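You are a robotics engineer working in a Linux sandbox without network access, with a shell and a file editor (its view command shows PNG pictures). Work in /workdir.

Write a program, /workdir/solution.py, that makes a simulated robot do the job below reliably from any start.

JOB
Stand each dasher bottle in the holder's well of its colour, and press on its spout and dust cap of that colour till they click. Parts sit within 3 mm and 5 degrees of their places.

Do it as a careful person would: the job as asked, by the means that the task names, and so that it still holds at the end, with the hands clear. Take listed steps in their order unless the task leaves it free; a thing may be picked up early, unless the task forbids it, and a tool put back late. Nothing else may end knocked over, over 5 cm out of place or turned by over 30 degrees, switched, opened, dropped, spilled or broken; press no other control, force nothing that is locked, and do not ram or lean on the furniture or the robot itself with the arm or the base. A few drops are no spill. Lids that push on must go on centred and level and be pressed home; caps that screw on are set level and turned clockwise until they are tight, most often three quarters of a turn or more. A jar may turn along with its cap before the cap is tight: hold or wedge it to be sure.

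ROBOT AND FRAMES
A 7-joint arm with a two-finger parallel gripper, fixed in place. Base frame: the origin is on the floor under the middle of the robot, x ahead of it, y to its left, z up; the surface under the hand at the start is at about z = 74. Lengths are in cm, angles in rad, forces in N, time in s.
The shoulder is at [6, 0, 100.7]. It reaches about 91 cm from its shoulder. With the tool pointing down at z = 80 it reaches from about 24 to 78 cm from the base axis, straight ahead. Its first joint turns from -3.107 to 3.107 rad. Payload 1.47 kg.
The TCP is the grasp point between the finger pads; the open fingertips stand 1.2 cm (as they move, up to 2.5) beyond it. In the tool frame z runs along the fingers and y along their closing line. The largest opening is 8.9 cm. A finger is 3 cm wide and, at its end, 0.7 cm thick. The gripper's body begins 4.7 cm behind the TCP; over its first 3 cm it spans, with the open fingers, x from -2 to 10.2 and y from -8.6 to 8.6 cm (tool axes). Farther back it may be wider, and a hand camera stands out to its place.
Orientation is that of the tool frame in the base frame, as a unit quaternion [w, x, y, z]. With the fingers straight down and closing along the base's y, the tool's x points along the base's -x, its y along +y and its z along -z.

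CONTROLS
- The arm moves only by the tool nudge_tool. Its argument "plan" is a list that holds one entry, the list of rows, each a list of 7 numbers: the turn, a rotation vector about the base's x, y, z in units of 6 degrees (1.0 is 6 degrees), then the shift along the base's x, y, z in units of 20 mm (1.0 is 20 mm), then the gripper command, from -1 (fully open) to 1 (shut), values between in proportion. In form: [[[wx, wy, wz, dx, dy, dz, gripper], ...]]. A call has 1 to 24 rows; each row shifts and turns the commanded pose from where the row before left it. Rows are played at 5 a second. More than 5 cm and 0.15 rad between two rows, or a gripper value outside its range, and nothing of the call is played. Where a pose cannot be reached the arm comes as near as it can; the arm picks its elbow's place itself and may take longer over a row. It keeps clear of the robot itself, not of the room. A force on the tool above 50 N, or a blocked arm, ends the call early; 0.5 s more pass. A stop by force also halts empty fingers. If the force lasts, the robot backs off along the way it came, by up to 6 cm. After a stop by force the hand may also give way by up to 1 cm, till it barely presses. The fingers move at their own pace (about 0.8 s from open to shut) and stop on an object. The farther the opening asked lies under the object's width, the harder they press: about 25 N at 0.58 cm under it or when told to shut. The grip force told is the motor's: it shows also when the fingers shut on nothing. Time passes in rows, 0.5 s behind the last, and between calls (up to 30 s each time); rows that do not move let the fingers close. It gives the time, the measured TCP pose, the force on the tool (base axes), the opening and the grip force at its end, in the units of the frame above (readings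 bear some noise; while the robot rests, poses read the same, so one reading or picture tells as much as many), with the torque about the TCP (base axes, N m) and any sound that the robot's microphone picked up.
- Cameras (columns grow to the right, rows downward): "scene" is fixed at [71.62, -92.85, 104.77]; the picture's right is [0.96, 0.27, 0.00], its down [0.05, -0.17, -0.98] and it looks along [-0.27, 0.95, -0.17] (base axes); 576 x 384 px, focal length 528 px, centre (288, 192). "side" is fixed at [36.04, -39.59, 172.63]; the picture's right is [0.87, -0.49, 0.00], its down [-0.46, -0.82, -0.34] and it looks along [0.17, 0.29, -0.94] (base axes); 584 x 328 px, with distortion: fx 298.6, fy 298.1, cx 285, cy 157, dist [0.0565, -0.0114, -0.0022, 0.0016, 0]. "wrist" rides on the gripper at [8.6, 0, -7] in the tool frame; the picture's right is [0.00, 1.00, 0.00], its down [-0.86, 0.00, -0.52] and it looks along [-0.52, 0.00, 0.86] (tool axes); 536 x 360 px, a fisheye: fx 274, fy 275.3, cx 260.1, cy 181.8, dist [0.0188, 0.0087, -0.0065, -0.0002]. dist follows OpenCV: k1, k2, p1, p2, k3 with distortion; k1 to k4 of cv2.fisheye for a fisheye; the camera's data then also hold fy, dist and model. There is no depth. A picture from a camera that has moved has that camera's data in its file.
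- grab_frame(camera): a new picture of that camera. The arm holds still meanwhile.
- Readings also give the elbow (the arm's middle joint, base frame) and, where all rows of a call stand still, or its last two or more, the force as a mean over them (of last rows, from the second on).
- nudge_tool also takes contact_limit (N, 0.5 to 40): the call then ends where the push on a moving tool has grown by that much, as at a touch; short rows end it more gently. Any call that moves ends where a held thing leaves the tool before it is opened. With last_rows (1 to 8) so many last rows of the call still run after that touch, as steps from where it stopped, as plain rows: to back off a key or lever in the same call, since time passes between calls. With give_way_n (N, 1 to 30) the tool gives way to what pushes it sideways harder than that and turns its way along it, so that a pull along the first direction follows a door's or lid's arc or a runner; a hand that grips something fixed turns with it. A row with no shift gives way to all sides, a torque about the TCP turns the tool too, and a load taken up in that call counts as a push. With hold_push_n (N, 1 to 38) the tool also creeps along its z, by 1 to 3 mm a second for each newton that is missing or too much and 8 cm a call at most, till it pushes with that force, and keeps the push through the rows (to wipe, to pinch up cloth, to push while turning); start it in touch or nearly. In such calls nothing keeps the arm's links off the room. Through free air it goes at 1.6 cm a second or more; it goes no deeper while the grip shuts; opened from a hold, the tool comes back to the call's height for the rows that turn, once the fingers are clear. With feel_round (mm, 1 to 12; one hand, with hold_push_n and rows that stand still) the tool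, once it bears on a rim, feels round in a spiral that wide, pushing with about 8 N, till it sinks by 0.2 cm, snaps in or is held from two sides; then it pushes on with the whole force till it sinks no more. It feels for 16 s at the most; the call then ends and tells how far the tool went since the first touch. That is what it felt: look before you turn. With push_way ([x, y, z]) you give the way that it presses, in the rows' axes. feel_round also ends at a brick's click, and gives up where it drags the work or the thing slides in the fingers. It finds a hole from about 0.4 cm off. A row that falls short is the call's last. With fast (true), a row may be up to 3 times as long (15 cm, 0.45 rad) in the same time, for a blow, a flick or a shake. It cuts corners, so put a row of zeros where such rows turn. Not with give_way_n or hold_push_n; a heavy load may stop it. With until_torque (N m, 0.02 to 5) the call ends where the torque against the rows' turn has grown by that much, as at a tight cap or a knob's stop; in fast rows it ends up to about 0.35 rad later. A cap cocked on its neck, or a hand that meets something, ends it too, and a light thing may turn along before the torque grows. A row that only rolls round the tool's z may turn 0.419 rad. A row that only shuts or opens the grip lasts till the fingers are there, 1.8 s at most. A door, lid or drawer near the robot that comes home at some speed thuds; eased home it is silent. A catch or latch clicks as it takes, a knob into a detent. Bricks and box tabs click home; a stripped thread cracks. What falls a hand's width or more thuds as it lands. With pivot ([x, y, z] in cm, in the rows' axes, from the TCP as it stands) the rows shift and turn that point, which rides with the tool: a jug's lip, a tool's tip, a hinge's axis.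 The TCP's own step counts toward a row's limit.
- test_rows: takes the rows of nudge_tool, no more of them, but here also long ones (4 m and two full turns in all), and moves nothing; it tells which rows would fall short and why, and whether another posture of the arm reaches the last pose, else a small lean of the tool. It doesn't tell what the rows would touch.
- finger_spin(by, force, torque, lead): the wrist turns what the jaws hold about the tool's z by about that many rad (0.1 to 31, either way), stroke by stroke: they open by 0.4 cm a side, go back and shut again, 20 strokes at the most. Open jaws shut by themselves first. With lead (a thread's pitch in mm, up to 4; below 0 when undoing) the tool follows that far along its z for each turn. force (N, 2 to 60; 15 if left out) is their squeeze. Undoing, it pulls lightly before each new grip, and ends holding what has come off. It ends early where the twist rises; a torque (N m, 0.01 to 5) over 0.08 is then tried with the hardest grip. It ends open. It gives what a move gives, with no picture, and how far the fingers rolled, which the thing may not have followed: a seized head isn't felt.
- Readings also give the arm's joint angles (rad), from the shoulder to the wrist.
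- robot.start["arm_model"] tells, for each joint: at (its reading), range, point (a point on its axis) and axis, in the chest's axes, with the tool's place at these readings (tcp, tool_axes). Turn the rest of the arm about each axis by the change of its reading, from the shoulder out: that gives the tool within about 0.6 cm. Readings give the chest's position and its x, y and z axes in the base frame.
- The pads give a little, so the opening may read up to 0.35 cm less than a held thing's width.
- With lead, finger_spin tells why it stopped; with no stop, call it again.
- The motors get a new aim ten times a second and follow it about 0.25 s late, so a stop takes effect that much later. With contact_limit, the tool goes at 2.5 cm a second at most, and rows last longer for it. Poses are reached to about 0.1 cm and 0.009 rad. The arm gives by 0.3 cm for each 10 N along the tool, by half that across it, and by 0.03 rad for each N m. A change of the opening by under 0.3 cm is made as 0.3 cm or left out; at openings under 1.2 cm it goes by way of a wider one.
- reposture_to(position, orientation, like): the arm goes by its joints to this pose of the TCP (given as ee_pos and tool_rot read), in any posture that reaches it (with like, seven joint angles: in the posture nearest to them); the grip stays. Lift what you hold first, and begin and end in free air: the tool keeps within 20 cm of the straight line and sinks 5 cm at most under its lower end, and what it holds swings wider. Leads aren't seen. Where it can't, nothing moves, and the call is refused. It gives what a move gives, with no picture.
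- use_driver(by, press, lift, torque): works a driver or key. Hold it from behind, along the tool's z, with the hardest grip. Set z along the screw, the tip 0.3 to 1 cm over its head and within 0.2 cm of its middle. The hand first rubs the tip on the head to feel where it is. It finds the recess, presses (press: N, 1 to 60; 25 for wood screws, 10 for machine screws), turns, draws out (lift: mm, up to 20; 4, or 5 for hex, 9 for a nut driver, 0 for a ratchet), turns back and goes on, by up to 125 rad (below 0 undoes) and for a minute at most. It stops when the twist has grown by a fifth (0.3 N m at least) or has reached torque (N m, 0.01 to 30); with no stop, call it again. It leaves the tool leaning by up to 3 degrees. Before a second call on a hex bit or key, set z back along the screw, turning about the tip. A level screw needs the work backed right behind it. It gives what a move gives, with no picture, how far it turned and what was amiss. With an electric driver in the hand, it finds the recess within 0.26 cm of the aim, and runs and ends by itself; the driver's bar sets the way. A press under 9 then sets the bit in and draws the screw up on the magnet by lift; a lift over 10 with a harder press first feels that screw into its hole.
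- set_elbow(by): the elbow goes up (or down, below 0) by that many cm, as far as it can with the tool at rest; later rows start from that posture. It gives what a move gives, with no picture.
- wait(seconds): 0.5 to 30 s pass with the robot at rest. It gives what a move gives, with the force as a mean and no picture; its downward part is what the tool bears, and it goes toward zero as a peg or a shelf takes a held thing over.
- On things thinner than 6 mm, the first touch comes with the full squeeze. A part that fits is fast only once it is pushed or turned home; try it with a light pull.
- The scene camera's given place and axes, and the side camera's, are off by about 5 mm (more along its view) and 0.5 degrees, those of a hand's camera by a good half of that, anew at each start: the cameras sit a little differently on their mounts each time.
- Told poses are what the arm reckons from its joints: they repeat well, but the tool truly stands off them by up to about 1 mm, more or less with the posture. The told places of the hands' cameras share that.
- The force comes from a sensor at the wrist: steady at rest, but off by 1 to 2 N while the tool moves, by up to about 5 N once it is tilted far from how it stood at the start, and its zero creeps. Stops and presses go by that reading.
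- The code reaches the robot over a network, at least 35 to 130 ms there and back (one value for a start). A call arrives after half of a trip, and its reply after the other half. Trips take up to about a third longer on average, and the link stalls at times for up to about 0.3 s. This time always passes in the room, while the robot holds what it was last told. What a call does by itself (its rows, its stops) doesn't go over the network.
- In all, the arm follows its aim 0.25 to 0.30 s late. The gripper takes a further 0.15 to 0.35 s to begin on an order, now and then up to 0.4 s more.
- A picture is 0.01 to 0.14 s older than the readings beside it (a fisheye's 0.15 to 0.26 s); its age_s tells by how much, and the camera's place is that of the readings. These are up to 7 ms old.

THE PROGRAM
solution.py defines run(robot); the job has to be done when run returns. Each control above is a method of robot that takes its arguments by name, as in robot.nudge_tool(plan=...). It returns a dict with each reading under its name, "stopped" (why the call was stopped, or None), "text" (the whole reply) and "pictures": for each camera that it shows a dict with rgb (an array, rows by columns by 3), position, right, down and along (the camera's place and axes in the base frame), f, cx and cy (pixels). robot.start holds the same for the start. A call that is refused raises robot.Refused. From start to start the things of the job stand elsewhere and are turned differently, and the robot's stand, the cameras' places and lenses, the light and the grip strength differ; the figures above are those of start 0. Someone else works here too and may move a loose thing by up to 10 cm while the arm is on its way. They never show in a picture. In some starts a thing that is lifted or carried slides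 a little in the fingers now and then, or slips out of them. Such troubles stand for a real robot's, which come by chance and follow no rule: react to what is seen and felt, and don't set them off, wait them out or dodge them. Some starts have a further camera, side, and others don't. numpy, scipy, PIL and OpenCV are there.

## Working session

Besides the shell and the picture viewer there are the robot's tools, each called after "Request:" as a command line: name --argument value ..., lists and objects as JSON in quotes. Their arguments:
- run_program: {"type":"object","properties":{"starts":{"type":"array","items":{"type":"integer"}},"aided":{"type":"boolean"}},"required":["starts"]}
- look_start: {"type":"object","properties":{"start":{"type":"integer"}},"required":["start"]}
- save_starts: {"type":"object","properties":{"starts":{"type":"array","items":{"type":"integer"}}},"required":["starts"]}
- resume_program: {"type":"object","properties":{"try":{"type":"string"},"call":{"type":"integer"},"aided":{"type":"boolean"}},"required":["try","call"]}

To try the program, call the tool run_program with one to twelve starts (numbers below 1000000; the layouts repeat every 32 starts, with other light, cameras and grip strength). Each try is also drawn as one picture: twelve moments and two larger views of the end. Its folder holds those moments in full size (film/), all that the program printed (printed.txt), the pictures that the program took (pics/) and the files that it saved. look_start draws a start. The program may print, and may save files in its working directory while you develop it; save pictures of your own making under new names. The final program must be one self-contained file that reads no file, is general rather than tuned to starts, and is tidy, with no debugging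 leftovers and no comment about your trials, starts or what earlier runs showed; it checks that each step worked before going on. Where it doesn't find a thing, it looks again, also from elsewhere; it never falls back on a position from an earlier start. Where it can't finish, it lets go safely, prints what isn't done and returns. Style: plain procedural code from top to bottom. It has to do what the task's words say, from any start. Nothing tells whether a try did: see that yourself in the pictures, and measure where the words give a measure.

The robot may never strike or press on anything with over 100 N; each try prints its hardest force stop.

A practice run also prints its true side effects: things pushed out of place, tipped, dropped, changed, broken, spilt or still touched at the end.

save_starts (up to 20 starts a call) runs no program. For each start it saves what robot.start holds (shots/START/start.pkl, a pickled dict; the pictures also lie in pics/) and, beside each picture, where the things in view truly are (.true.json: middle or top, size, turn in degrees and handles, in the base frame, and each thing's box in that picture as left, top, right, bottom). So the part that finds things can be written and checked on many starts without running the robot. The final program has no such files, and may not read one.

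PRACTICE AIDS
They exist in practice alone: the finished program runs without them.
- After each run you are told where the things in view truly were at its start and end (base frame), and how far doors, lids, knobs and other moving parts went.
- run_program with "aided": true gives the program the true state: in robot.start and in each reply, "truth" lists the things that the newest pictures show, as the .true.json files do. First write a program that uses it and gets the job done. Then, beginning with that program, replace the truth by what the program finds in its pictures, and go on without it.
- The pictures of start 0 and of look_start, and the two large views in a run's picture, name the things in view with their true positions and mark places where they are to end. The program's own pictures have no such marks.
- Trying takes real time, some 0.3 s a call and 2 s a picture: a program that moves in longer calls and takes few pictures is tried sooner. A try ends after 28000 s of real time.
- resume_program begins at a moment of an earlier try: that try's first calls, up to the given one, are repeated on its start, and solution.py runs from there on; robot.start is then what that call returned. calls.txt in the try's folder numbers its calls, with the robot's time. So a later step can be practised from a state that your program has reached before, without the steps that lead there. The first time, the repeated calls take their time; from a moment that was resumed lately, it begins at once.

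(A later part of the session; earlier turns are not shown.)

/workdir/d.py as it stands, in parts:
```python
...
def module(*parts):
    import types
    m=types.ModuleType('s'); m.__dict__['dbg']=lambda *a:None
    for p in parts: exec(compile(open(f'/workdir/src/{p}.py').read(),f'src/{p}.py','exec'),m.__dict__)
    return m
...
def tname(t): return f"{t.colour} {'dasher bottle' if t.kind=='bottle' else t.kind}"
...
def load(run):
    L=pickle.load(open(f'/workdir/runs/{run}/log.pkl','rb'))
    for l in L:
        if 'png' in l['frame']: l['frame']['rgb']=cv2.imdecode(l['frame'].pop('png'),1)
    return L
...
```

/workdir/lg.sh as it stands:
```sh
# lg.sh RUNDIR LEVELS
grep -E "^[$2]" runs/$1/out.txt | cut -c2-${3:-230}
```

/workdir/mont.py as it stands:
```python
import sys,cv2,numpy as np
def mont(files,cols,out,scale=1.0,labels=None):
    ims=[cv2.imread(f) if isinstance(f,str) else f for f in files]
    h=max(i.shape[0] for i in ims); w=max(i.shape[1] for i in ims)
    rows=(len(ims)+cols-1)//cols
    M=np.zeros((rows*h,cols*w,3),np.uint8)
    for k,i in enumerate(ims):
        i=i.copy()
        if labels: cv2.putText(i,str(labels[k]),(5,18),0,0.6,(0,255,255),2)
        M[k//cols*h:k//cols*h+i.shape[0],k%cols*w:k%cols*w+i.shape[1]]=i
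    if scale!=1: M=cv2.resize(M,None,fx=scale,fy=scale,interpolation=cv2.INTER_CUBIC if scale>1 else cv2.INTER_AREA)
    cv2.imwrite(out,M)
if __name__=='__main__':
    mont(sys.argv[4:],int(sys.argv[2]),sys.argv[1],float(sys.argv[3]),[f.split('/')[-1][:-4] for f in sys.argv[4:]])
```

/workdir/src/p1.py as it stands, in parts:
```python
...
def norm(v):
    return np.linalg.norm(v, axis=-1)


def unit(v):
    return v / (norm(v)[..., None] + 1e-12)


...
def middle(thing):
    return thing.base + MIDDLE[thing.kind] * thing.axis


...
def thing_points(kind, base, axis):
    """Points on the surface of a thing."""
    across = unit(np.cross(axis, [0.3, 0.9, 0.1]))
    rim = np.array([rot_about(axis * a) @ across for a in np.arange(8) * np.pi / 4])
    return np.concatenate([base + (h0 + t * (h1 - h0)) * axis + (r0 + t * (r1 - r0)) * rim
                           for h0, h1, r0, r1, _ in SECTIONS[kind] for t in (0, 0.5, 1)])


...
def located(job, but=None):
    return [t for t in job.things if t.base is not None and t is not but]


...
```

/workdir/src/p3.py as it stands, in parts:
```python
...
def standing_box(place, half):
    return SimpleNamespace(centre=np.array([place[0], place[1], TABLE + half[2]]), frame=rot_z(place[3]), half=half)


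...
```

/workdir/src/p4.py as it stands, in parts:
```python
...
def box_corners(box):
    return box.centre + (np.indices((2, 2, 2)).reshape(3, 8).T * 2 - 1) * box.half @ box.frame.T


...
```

Request:
run_program --starts '[1]' --aided true

```text
start 1: the program ran to its end; ended at 602 s after 155 calls; force stops 0; side effects: none; picture: runs/012_start1/film.png
truly, at the start (base frame, cm): red dasher bottle middle [51.7, 43.4, 79.2], turned 126.0 degrees; yellow dasher bottle middle [38.7, 62.5, 79.2], turned 54.0 degrees; green dasher bottle middle [56.4, 30.3, 79.2], turned -66.0 degrees; blue dasher bottle middle [61.7, 39.2, 79.2], turned -16.0 degrees; purple dasher bottle middle [36.4, 21.0, 79.2], turned -74.0 degrees; red spout middle [43.9, 58.9, 75.3], turned 136.0 degrees; red dust cap middle [42.7, 48.7, 74.8], turned -152.0 degrees; yellow spout middle [52.8, 25.0, 75.3], turned -77.0 degrees; yellow dust cap middle [17.1, 42.5, 74.8], turned -81.0 degrees; green spout middle [36.5, 54.7, 75.3], turned 54.0 degrees; green dust cap middle [26.2, 33.1, 74.8], turned 179.0 degrees; blue spout middle [47.3, 53.0, 75.3], turned 178.0 degrees; blue dust cap middle [44.3, 17.7, 74.8], turned -138.0 degrees; purple spout middle [44.5, 36.0, 78.1], turned -169.0 degrees; purple dust cap middle [22.0, 47.6, 74.8], turned 24.0 degrees; spout block middle [32.7, 34.8, 75.3], turned -45.0 degrees
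truly, at the end (base frame, cm): red dasher bottle middle [51.7, 43.4, 79.2], turned 126.0 degrees; yellow dasher bottle middle [38.7, 62.5, 79.2], turned 54.0 degrees; green dasher bottle middle [56.4, 30.3, 79.2], turned -66.0 degrees; blue dasher bottle middle [61.7, 39.2, 79.2], turned -16.0 degrees; purple dasher bottle middle [36.4, 21.0, 79.2], turned -74.0 degrees; red spout middle [43.9, 58.9, 75.3], turned 136.0 degrees; red dust cap middle [42.7, 48.7, 74.8], turned -152.0 degrees; yellow spout middle [52.8, 25.0, 75.3], turned -77.0 degrees; yellow dust cap middle [17.1, 42.5, 74.8], turned -81.0 degrees; green spout middle [36.5, 54.7, 75.3], turned 54.0 degrees; green dust cap middle [26.2, 33.1, 74.8], turned 179.0 degrees; blue spout middle [47.3, 53.0, 75.3], turned 178.0 degrees; blue dust cap middle [44.3, 17.7, 74.8], turned -138.0 degrees; purple spout middle [44.5, 36.0, 78.1], turned -169.0 degrees; purple dust cap middle [22.0, 47.6, 74.8], turned 24.0 degrees; chest freezer lid middle [29.3, -57.7, 80.0], turned to -0.0 degrees (shut 0.0, open 80.0)
truly, parts that move: chest freezer lid turns from 0 (shut) to 80 (open) degrees: -0 at the start, -0 to -0 on the way, -0 at the end
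```

```bash
cd /workdir && sh lg.sh 012_start1 0 170
```

```text
[1|1] PAIR [-0.57 -0.24  0.    2.54  0.28  0.56  2.45] [-1.24  0.81  0.08  1.24  0.94  1.97 -2.25]
[3|8]   at a [ 0.02 -0.   -0.02  0.   -0.01  0.    0.01]
[4|15]   swing ok [-0.02  0.    0.04  0.   -0.02 -0.01  0.01]
[8|32]   rows 0.05 0.0 [-0.06  0.01  0.1   0.   -0.05 -0.03  0.02] elbow [13.7, -23.72, 116.99]
[8|32] PAIR [-1.22  0.62  0.13  1.17  0.49  1.79 -2.24] [-0.58  0.38 -0.03  1.67 -0.65  1.41  2.13]
[10|38]   at a [-0.01  0.    0.01 -0.   -0.01  0.    0.  ]
[11|44]   swing ok [ 0.02  0.   -0.01  0.    0.   -0.   -0.  ]
[15|61]   rows 0.09 0.0 [ 0.5   0.07 -0.62  0.02  0.23 -0.1  -0.15] elbow [22.29, -4.39, 125.2]
[15|61] PAIR [-1.22  0.63  0.13  1.24  0.48  1.72 -2.27] [-0.57  0.34 -0.03  1.57 -0.63  1.53  2.05]
[17|68]   at a [ 0.02  0.   -0.04 -0.    0.02  0.01 -0.01]
[18|73]   swing ok [ 0.02  0.   -0.02 -0.    0.01 -0.   -0.  ]
[22|90]   rows 0.07 0.0 [ 0.46  0.05 -0.58  0.02  0.18 -0.08 -0.12] elbow [20.79, -4.68, 126.09]
[22|90] PAIR [-0.9   0.38  0.04  1.66  0.21  1.36  0.67] [-0.9   0.67  0.12  1.48  0.98  1.82 -2.27]
[24|95]   at a [ 0.03 -0.   -0.03  0.    0.01  0.   -0.01]
[25|100]   swing ok [-0.03  0.    0.04  0.01 -0.02 -0.02  0.01]
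[29|116]   rows 0.06 0.0 [-0.39  0.11  0.57  0.03 -0.28 -0.2   0.15] elbow [15.61, -21.61, 118.8]
[29|116] PAIR [-0.82  0.76  0.03  1.08  0.29  1.44  1.11] [-0.97  0.62  0.12  1.47  1.    1.85 -2.23]
[31|121]   at a [ 0.01  0.   -0.03  0.    0.02  0.   -0.01]
[32|125]   swing ok [-0.02  0.    0.02  0.   -0.01 -0.01  0.  ]
[36|143]   rows 0.09 0.0 [-0.48  0.16  0.7   0.03 -0.34 -0.24  0.18] elbow [12.49, -22.49, 119.1]
[36|143] PAIR [-0.84  0.76  0.03  1.    0.28  1.52  1.13] [-0.96  0.66  0.06  1.48  1.01  1.83 -2.28]
[38|148]   at a [ 0.01  0.   -0.02 -0.01  0.01  0.01 -0.01]
[39|152]   swing ok [-0.02 -0.    0.03  0.01 -0.01 -0.01  0.  ]
[43|168]   rows 0.02 0.01 [-0.52  0.16  0.76  0.05 -0.39 -0.27  0.2 ] elbow [12.0, -23.4, 118.2]
[43|168] PAIR [-1.68  0.69  0.01  1.21  0.26  1.77  0.46] [-0.12  0.07 -0.14  2.51  1.24 -0.74 -0.62]
[45|174]   at a [ 0.02  0.   -0.03  0.    0.02  0.   -0.01]
[46|179]   swing ok [-0.08 -0.    0.08  0.   -0.01 -0.    0.  ]
[50|196]   rows 0.05 0.0 [ 0.95  0.06 -0.98  0.02 -0.02  0.1   0.07] elbow [13.7, 1.41, 129.39]
[50|196] PAIR [-0.79  0.61 -0.02  1.4  -0.6   1.28 -1.21] [-1.01  0.51 -0.15  1.95 -1.84 -1.2   0.75]
[52|203]   at a [ 0.01 -0.   -0.01  0.01  0.   -0.    0.  ]
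[53|206]   swing ok [ 0.  0. -0. -0.  0. -0. -0.]
[57|225]   rows 0.08 0.0 [-1.41  0.89  1.73  0.44  1.11  1.77 -1.61] elbow [-12.11, -23.1, 105.71]
[57|225] PAIR [-1.38 -0.04  0.02  2.25 -0.42  0.92 -1.46] [-0.42  0.68 -0.08  1.39 -1.06  1.82  2.18]
[59|231]   at a [ 0.36  0.   -0.36 -0.   -0.02  0.01  0.01]
[60|236]   swing ok [ 0.04  0.   -0.06  0.    0.03 -0.02 -0.01]
[64|252]   rows 0.09 0.01 [-0.    0.    0.   -0.01 -0.    0.01  0.  ] elbow [26.41, -9.69, 120.11]
[64|252] PAIR [-1.38 -0.07  0.03  2.2  -0.39  1.   -1.5 ] [-0.43  0.72 -0.09  1.4  -1.04  1.79  2.23]
[66|258]   at a [ 0.1   0.   -0.1  -0.   -0.01  0.    0.01]
[67|263]   swing ok [ 0.05  0.01 -0.07  0.    0.03 -0.02 -0.02]
[71|279]   rows 0.08 0.0 [ 0.05  0.   -0.07  0.01  0.04 -0.03 -0.01] elbow [27.31, -9.4, 119.3]
[71|279] PAIR [-1.15  0.8   0.    1.01 -0.09  1.92 -0.15] [-0.65  0.04  0.03  2.29 -1.12 -0.42  0.85]
[73|284]   at a [ 0.01  0.01 -0.03 -0.01  0.02  0.01 -0.01]
[74|288]   swing ok [ 0.03 -0.   -0.02  0.01  0.03  0.01 -0.03]
[78|303]   rows 0.06 0.01 [-0.12 -0.    0.13  0.01  0.04  0.01 -0.04] elbow [11.11, -3.81, 129.79]
[78|303] PAIR [-1.35  0.79  0.01  1.02 -0.09  1.92 -0.15] [-0.45 -0.09  0.    2.19  1.64  0.05 -1.67]
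[80|309]   at a [ 0.02 -0.   -0.03  0.    0.02 -0.   -0.01]
[81|312]   swing ok [-0.12  0.    0.12  0.   -0.    0.01  0.01]
[85|327]   rows 0.04 0.01 [-0.77 -0.04  0.73  0.01  0.03  0.09  0.02] elbow [9.42, 0.99, 130.3]
[85|327] PAIR [-0.76 -0.3   0.06  2.55 -0.65  1.09 -1.04] [-1.04  0.28  0.05  2.05  1.66 -0.88 -0.98]
[87|332]   at a [ 0.02  0.   -0.02  0.   -0.01  0.    0.  ]
[88|336]   swing ok [ 0.06  0.   -0.06 -0.    0.01  0.01 -0.  ]
[92|352]   rows 0.05 0.0 [-0.1   0.    0.11  0.01 -0.03 -0.02  0.01] elbow [12.29, -11.6, 127.41]
[92|352] PAIR [-0.76 -0.35  0.07  2.51 -0.62  1.17 -1.1 ] [-1.03  0.38  0.04  2.15  1.49 -0.88 -0.71]
[94|358]   at a [ 0.03  0.   -0.03 -0.   -0.01  0.01  0.01]
[95|362]   swing ok [ 0.04 -0.   -0.04  0.01 -0.    0.02  0.02]
[99|378]   rows 0.03 0.0 [-0.04 -0.    0.04  0.   -0.01 -0.01 -0.  ] elbow [13.9, -13.61, 126.0]
[99|378] PAIR [-1.46  0.32  0.32  1.81  2.6  -0.61  0.8 ] [-0.34  0.08  0.1   2.02 -0.78  1.78  2.38]
[101|386]   at a [-0.04  0.    0.05  0.01 -0.03 -0.    0.03]
[102|392]   swing ok [-0.07  0.    0.07 -0.   -0.01  0.    0.  ]
[106|410]   rows 0.05 0.01 [ 0.19  0.49 -0.28 -0.42  3.19 -3.43 -3.17] elbow [25.79, -4.12, 122.5]
[106|410] PAIR [-1.29  0.29  0.35  1.75  2.65 -0.68  0.73] [-0.51  0.72  0.02  1.14  0.1   1.8   0.23]
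[108|419]   at a [-0.01  0.    0.01  0.    0.   -0.    0.  ]
[109|423]   swing ok [ 0.02  0.   -0.03 -0.    0.01  0.   -0.01]
[113|440]   rows 0.04 0.0 [-0.12  0.01  0.19  0.   -0.1  -0.    0.06] elbow [25.59, -12.7, 119.09]
[113|440] PAIR [-1.48  0.29  0.36  1.75  2.65 -0.68  0.73] [-0.32 -0.   -1.01  2.39 -0.45  0.27 -2.5 ]
[115|445]   at a [ 0.05 -0.   -0.06 -0.    0.02  0.01 -0.02]
[116|450]   swing ok [-0.02  0.01  0.02 -0.    0.02  0.   -0.01]
[120|466]   rows 15.26 1.92 [-1.95  0.72  2.53 -0.59  2.04 -1.08 -0.57] elbow [-2.61, -18.3, 122.61]
[120|466] PAIR [-1.04  0.29  0.36  1.75  2.65 -0.68  0.73] [-0.77 -0.06 -0.11  2.36 -0.38  0.36 -2.57]
[122|474]   at a [ 0.06 -0.   -0.08 -0.    0.04  0.01 -0.04]
[123|479]   swing ok [-0.19  0.    0.19  0.    0.02 -0.01 -0.02]
[127|497]   rows 0.07 0.0 [-0.2   0.    0.2   0.    0.03 -0.01 -0.03] elbow [8.42, -2.6, 130.32]
[127|497] PAIR [-1.34  1.03  0.14  0.81  0.6   1.17  1.65] [-0.46  0.43 -0.03  1.52 -0.57  1.59 -0.92]
[129|504]   at a [ 0.01  0.   -0.01 -0.01  0.01  0.01  0.  ]
[130|508]   swing ok [ 0.01 -0.01 -0.01  0.01  0.01 -0.01 -0.  ]
[134|523]   rows 0.05 0.0 [-0.28  0.02  0.36 -0.01 -0.12  0.06  0.08] elbow [19.8, -10.29, 125.0]
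[134|523] PAIR [-1.34  1.02  0.14  0.81  0.6   1.17  1.65] [-0.46  0.42 -0.02  1.46 -0.58  1.66 -0.96]
[136|527]   at a [ 0.01  0.   -0.02 -0.    0.02  0.01 -0.  ]
[137|531]   swing ok [-0.02  0.    0.03  0.   -0.01  0.    0.01]
[141|546]   rows 0.03 0.0 [-0.27  0.02  0.35 -0.01 -0.11  0.06  0.07] elbow [19.81, -10.0, 125.1]
[141|546] PAIR [-1.48  0.14 -0.02  2.06 -0.41  0.85 -1.71] [-0.32  0.54 -0.25  1.57 -0.55  2.18  2.53]
[143|550]   at a [ 0.05  0.   -0.06  0.    0.01 -0.01 -0.01]
[144|556]   swing ok [ 0.05  0.01 -0.06  0.    0.01 -0.01 -0.02]
[148|573]   rows 0.07 0.0 [-0.02 -0.    0.02 -0.   -0.01  0.    0.01] elbow [23.9, -7.6, 123.3]
[148|573] PAIR [-1.46  0.14 -0.02  2.06 -0.41  0.85 -1.71] [-0.34  0.5  -0.19  1.54 -0.59  2.25  2.5 ]
[150|579]   at a [ 0.08  0.   -0.09 -0.    0.02 -0.   -0.01]
[151|585]   swing ok [-0.02 -0.    0.03 -0.   -0.01  0.    0.  ]
[155|602]   rows 0.05 0.0 [-0.01 -0.    0.01  0.   -0.   -0.    0.  ] elbow [23.1, -7.32, 124.0]
```

```bash
cd /workdir && grep -hE '^[01]' runs/011_start17/out.txt | grep -vE 'PIC|travel|REFUSED|block' | awk -F'[[|]' '($2>=320 && $2<=520)' | cut -c2-150 | head -50; grep -h '' runs/011_start17/out.txt | awk -F'[[|]' '($2>=1344 && $2<=1357)' | cut -c2-150; grep -h ' tap ' runs/011_start{1,3,4,10,32}/out.txt | grep -v 'tap \[-\?0\.  *-\?0\.  *-\?0\.\]' | grep -v 'tap \[ *-\?0\.  *-\?0\.  *-\?0\.\]' | wc -l
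```

```text
[324|549] inspect yellow spout match 0.67 shown 1.0 at [22.05 36.77 75.3 ] tilt 90 ERR [ 0.05 -0.03  0.  ] truetilt 91
[324|549] PLAN yellow spout 60.0 ends=False w=2.6 open=4.4 cost=2.3
[330|558] hover yellow spout match 0.68 shown 1.0 at [22.09 36.83 75.3 ] tilt 90 ERR [0.09 0.03 0.  ] truetilt 91
[338|572] hold nominal yellow spout match 0.38 shown 0.76 at [31.09 55.34 95.04] tilt 0 ERR [ 0.09 -0.06  0.04] truetilt 1
[338|572] hold best yellow spout match 0.44 shown 0.88 at [31.13 55.32 94.77] tilt 5 ERR [ 0.13 -0.08 -0.23] truetilt 1
[341|580] tap [0. 0. 0.] height 0.08 yellow spout match 0 shown 0 at [34.56 53.36 87.02] tilt 0 ERR [ 0.06 -0.04  0.02] truetilt 1
[348|593] inspect green spout match 0.66 shown 1.0 at [61.2  22.69 75.3 ] tilt 90 ERR [ 0.1  -0.11 -0.  ] truetilt 91
[348|593] PLAN green spout 60.0 ends=False w=2.6 open=4.4 cost=0.4
[354|602] hover green spout match 0.53 shown 1.0 at [61.23 22.69 75.3 ] tilt 90 ERR [ 0.13 -0.11 -0.  ] truetilt 91
[362|617] hold nominal green spout match 0.34 shown 0.8 at [35.92 50.52 95.11] tilt 0 ERR [ 0.02 -0.08  0.11] truetilt 2
[362|617] hold best green spout match 0.66 shown 0.81 at [36.02 50.47 94.94] tilt 6 ERR [ 0.12 -0.13 -0.06] truetilt 2
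[365|625] tap [0. 0. 0.] height 0.17 green spout match 0 shown 0 at [39.4  48.52 87.13] tilt 0 ERR [-0.   -0.08  0.13] truetilt 1
[372|637] inspect blue spout match 0.64 shown 1.0 at [55.01 33.36 75.3 ] tilt 90 ERR [ 0.11 -0.04 -0.  ] truetilt 91
[372|637] PLAN blue spout 75.0 ends=False w=2.6 open=4.4 cost=0.5 SHIFT to [51.76 18.64 75.3 ] cost 0.0
[378|647] hover blue spout match 0.49 shown 1.0 at [55.08 33.42 75.3 ] tilt 90 ERR [ 0.18  0.02 -0.  ] truetilt 91
[394|675] inspect blue spout match 0.65 shown 1.0 at [54.37 20.27 75.3 ] tilt 90 ERR [ 0.07  0.07 -0.  ] truetilt 91
[394|675] PLAN blue spout 60.0 ends=False w=2.6 open=4.4 cost=0.2
[400|685] hover blue spout match 0.51 shown 1.0 at [54.44 20.22 75.3 ] tilt 90 ERR [ 0.14  0.02 -0.  ] truetilt 91
[408|698] hold nominal blue spout match 0.3 shown 0.85 at [40.49 44.89 95.1 ] tilt 0 ERR [ 0.09 -0.01  0.1 ] truetilt 1
[408|698] hold best blue spout match 0.39 shown 0.77 at [40.71 44.77 95.1 ] tilt 16 ERR [ 0.31 -0.13  0.1 ] truetilt 1
[411|705] tap [0. 0. 0.] height 1.71 blue spout match 0 shown 0 at [43.93 42.88 88.66] tilt 0 ERR [ 0.03 -0.02  0.06] truetilt 1
[414|708] tap [-0.33  0.19 -0.  ] height 1.74 blue spout match 0 shown 0 at [43.61 43.18 88.69] tilt 0 ERR [ 0.01 -0.02  0.09] truetilt 1
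[417|712] tap [ 0.33 -0.19  0.  ] height 1.72 blue spout match 0 shown 0 at [44.28 42.65 88.67] tilt 0 ERR [ 0.08 -0.05  0.07] truetilt 1
[420|716] tap [-0.33 -0.19  0.  ] height 1.73 blue spout match 0 shown 0 at [43.55 42.7  88.67] tilt 0 ERR [ 0.05 -0.1   0.07] truetilt 1
[423|720] tap [ 0.    0.38 -0.  ] height 1.70 blue spout match 0 shown 0 at [43.92 43.23 88.66] tilt 0 ERR [ 0.02 -0.07  0.06] truetilt 1
[426|724] tap [-0.   -0.38  0.  ] height 1.69 blue spout match 0 shown 0 at [43.87 42.56 88.64] tilt 0 ERR [ 0.07 -0.04  0.04] truetilt 1
[429|727] tap [0.33 0.19 0.  ] height 1.71 blue spout match 0 shown 0 at [44.31 43.09 88.65] tilt 0 ERR [ 0.01 -0.01  0.05] truetilt 1
[432|731] tap [-0.66  0.38 -0.  ] height 1.73 blue spout match 0 shown 0 at [43.21 43.26 88.68] tilt 0 ERR [ 0.01 -0.04  0.08] truetilt 1
[435|735] tap [ 0.66 -0.38  0.  ] height 1.70 blue spout match 0 shown 0 at [44.62 42.49 88.66] tilt 0 ERR [ 0.02 -0.01  0.06] truetilt 1
[438|739] tap [-0.66 -0.    0.  ] height 1.72 blue spout match 0 shown 0 at [43.26 42.87 88.66] tilt 0 ERR [ 0.06 -0.03  0.06] truetilt 1
[441|743] tap [0.66 0.   0.  ] height 1.70 blue spout match 0 shown 0 at [44.57 42.91 88.65] tilt 0 ERR [ 0.07 -0.09  0.05] truetilt 1
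[444|747] tap [-0.33  0.57 -0.  ] height 1.72 blue spout match 0 shown 0 at [43.57 43.47 88.67] tilt 0 ERR [ 0.07 -0.03  0.07] truetilt 1
[447|751] tap [ 0.33 -0.57  0.  ] height 1.71 blue spout match 0 shown 0 at [44.25 42.31 88.66] tilt 0 ERR [0.05 0.01 0.06] truetilt 1
[450|755] tap [-0.33 -0.57  0.  ] height 1.72 blue spout match 0 shown 0 at [43.64 42.28 88.67] tilt 0 ERR [ 0.04 -0.02  0.07] truetilt 1
[453|759] tap [0.33 0.57 0.  ] height 1.72 blue spout match 0 shown 0 at [44.21 43.44 88.67] tilt 0 ERR [ 0.01 -0.06  0.17] truetilt 1
[458|764] hold nominal blue spout match 0.33 shown 0.8 at [41.97 46.38 95.05] tilt 0 ERR [ 0.07 -0.12  0.15] truetilt 1
[458|764] hold best blue spout match 0.52 shown 0.84 at [42.01 46.36 94.87] tilt 6 ERR [ 0.11 -0.14 -0.03] truetilt 1
[461|771] tap [0. 0. 0.] height 1.68 blue spout match 0 shown 0 at [43.93 42.97 88.63] tilt 0 ERR [ 0.03 -0.03  0.03] truetilt 1
[464|774] tap [-0.19  0.33 -0.  ] height 1.71 blue spout match 0 shown 0 at [43.77 43.17 88.66] tilt 0 ERR [ 0.07 -0.03  0.06] truetilt 1
[467|778] tap [ 0.19 -0.33  0.  ] height 1.71 blue spout match 0 shown 0 at [44.1  42.57 88.66] tilt 0 ERR [-0.   -0.03  0.06] truetilt 1
[470|782] tap [-0.38 -0.    0.  ] height 1.73 blue spout match 0 shown 0 at [43.54 42.9  88.68] tilt 0 ERR [ 0.04 -0.1   0.08] truetilt 1
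[473|786] tap [ 0.19  0.33 -0.  ] height 1.71 blue spout match 0 shown 0 at [44.1  43.2  88.66] tilt 0 ERR [ 0.   -0.    0.16] truetilt 1
[476|789] tap [-0.19 -0.33  0.  ] height 1.73 blue spout match 0 shown 0 at [43.73 42.54 88.67] tilt 0 ERR [ 0.03 -0.06  0.07] truetilt 2
[479|793] tap [0.38 0.   0.  ] height 1.70 blue spout match 0 shown 0 at [44.27 42.88 88.65] tilt 0 ERR [-0.03 -0.02  0.05] truetilt 1
[482|797] tap [-0.38  0.66 -0.  ] height 1.73 blue spout match 0 shown 0 at [43.5  43.57 88.68] tilt 0 ERR [ 0.   -0.03  0.08] truetilt 1
[485|801] tap [ 0.38 -0.66  0.  ] height 1.71 blue spout match 0 shown 0 at [44.31 42.13 88.66] tilt 0 ERR [ 0.01 -0.07  0.06] truetilt 1
[488|805] tap [-0.57  0.33  0.  ] height 1.72 blue spout match 0 shown 0 at [43.39 43.31 88.68] tilt 0 ERR [-0.01  0.01  0.08] truetilt 1
[491|809] tap [ 0.57 -0.33  0.  ] height 1.73 blue spout match 0 shown 0 at [44.52 42.52 88.68] tilt 0 ERR [ 0.02 -0.08  0.08] truetilt 1
[494|813] tap [ 0.    0.66 -0.  ] height 1.73 blue spout match 0 shown 0 at [43.93 43.52 88.67] tilt 0 ERR [ 0.03 -0.08  0.17] truetilt 2
[497|817] tap [-0.   -0.66  0.  ] height 1.71 blue spout match 0 shown 0 at [43.91 42.25 88.66] tilt 0 ERR [ 0.01 -0.05  0.06] truetilt 1
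[1344|2077] PIC 99
[1344|2077] inspect yellow dust cap match 0.69 shown 1.0 at [32.62 67.24 74.82] tilt 94 ERR [0.02 0.04 0.02] truetilt 94
[1344|2077]    gone? yellow dust cap 1.0 1.0
[1344|2077] PLAN yellow dust cap 60.0 ends=False w=1.6 open=2.5 cost=1.9
[1345|2077]    . nudge  [30.69, 62.32, 95.24] F [-1.0, 0.3, 1.2] w 2.52 0.1 
[1345|2079] travel [31.46 67.39 89.11] rise 0 drop 3 [ 1.46  1.   -0.17  0.79 -0.47  1.34 -1.54]
[1346|2079]    . repos  [31.48, 67.38, 92.08] F [-1.0, 0.1, 1.2] w 2.52 0.0 
[1347|2081]    . nudge  [31.5, 67.38, 89.17] F [-1.0, 0.3, 1.0] w 2.52 0.0 
[1348|2082]    . nudge {'contact_limit': 5} [31.42, 67.37, 83.08] F [-1.0, 0.1, 0.8] w 2.52 0.0 
[1350|2087] PIC 100
[1350|2087] hover yellow dust cap match 0.8 shown 1.0 at [32.73 67.21 74.82] tilt 94 ERR [0.13 0.01 0.02] truetilt 94
[1351|2087]    . nudge  [31.56, 67.34, 83.14] F [-1.2, 0.3, 0.8] w 2.52 0.0 
[1352|2088] TRUTH MOVED yellow dust cap [32.6, 67.2, 74.8] -> [37.1, 64.1, 74.8] tilt 92
[1352|2088]    . nudge {'contact_limit': 5} [31.51, 67.35, 77.13] F [-1.1, 0.3, 0.8] w 2.52 0.0 
[1353|2091]    . nudge  [31.51, 67.35, 77.12] F [-1.1, 0.2, 1.1] w 0.0 21.1 
[1354|2092]    . nudge  [31.51, 67.35, 77.12] F [-1.1, 0.3, 1.0] w 2.49 0.0 
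[1354|2094] TAKE FAILED
[1355|2094]    . nudge  [31.44, 67.74, 77.4] F [0.6, 10.3, 0.6] w 8.76 0.1 
[1355|2096] travel [ 25.88  44.94 104.73] rise 12 drop 0 [ 1.11 -0.2  -0.01  2.13  0.19  0.89 -0.98]
[1356|2096] TRUTH MOVED red dust cap [29.7, 57.5, 88.7] -> [29.6, 58.1, 88.6] tilt 0
[1356|2096]    . nudge  [31.48, 67.35, 89.04] F [-1.6, -0.1, 0.5] w 8.88 0.0 
[1357|2098]    . repos  [25.87, 44.92, 104.79] F [-1.1, 0.1, 1.2] w 8.88 0.0 
8
```

```bash
cd /workdir && cat > b4.py <<'E'
from d import *
s=module('p1','p2','p3','p4','p5')
def planview(job,c,half=9,size=300):
    im=np.full((size,size,3),235,np.uint8); k=size/2/half
    P=lambda p:np.int32(np.round(np.stack([size/2+(p[...,0]-c[0])*k,size/2-(p[...,1]-c[1])*k],-1)))
    for n,b in job.fittings.items():
        pts=s.box_corners(b)
        if n=='board':
            foot=b.centre-b.frame@[0,15,10]; u=b.frame[:,0]; cv2.line(im,tuple(P(foot-40*u)),tuple(P(foot+40*u)),(0,0,0),2); continue
        cv2.fillConvexPoly(im,cv2.convexHull(P(pts)),(60,60,90) if n=='holder' else (120,160,200))
    col=dict(red=(0,0,220),yellow=(0,200,220),green=(0,160,0),blue=(220,80,0),purple=(180,0,140))
    for t in s.located(job):
        for sec in s.thing_points(t.kind,t.base,t.axis).reshape(-1,24,3): cv2.fillConvexPoly(im,cv2.convexHull(P(sec)),col[t.colour])
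    cv2.arrowedLine(im,(size//2,size//2),tuple(P(c+3*s.unit((s.SHOULDER-c)*[1,1,0]))),(0,0,0),1)
    return im
if __name__=='__main__':
    ims=[];lab=[]
    for i,n in [(8,'blue dust cap'),(11,'blue dust cap'),(11,'purple dust cap'),(12,'red spout'),(14,'blue spout'),(15,'red spout'),(18,'blue spout'),(15,'yellow spout')]:
        job,T=pickle.load(open(f'/tmp/job{i}.pkl','rb')); job.fittings['holder']=s.standing_box(job.place,s.HOLDER_HALF)
        t=[t for t in job.things if tname(t)==n][0]; ims.append(planview(job,s.middle(t))); lab.append(f'{i} {n} r{s.norm(s.middle(t)[:2]):.0f}')
    mont(ims,4,'v/b4.png',labels=lab)
E
python3 b4.py
```

```text
(no output)
```

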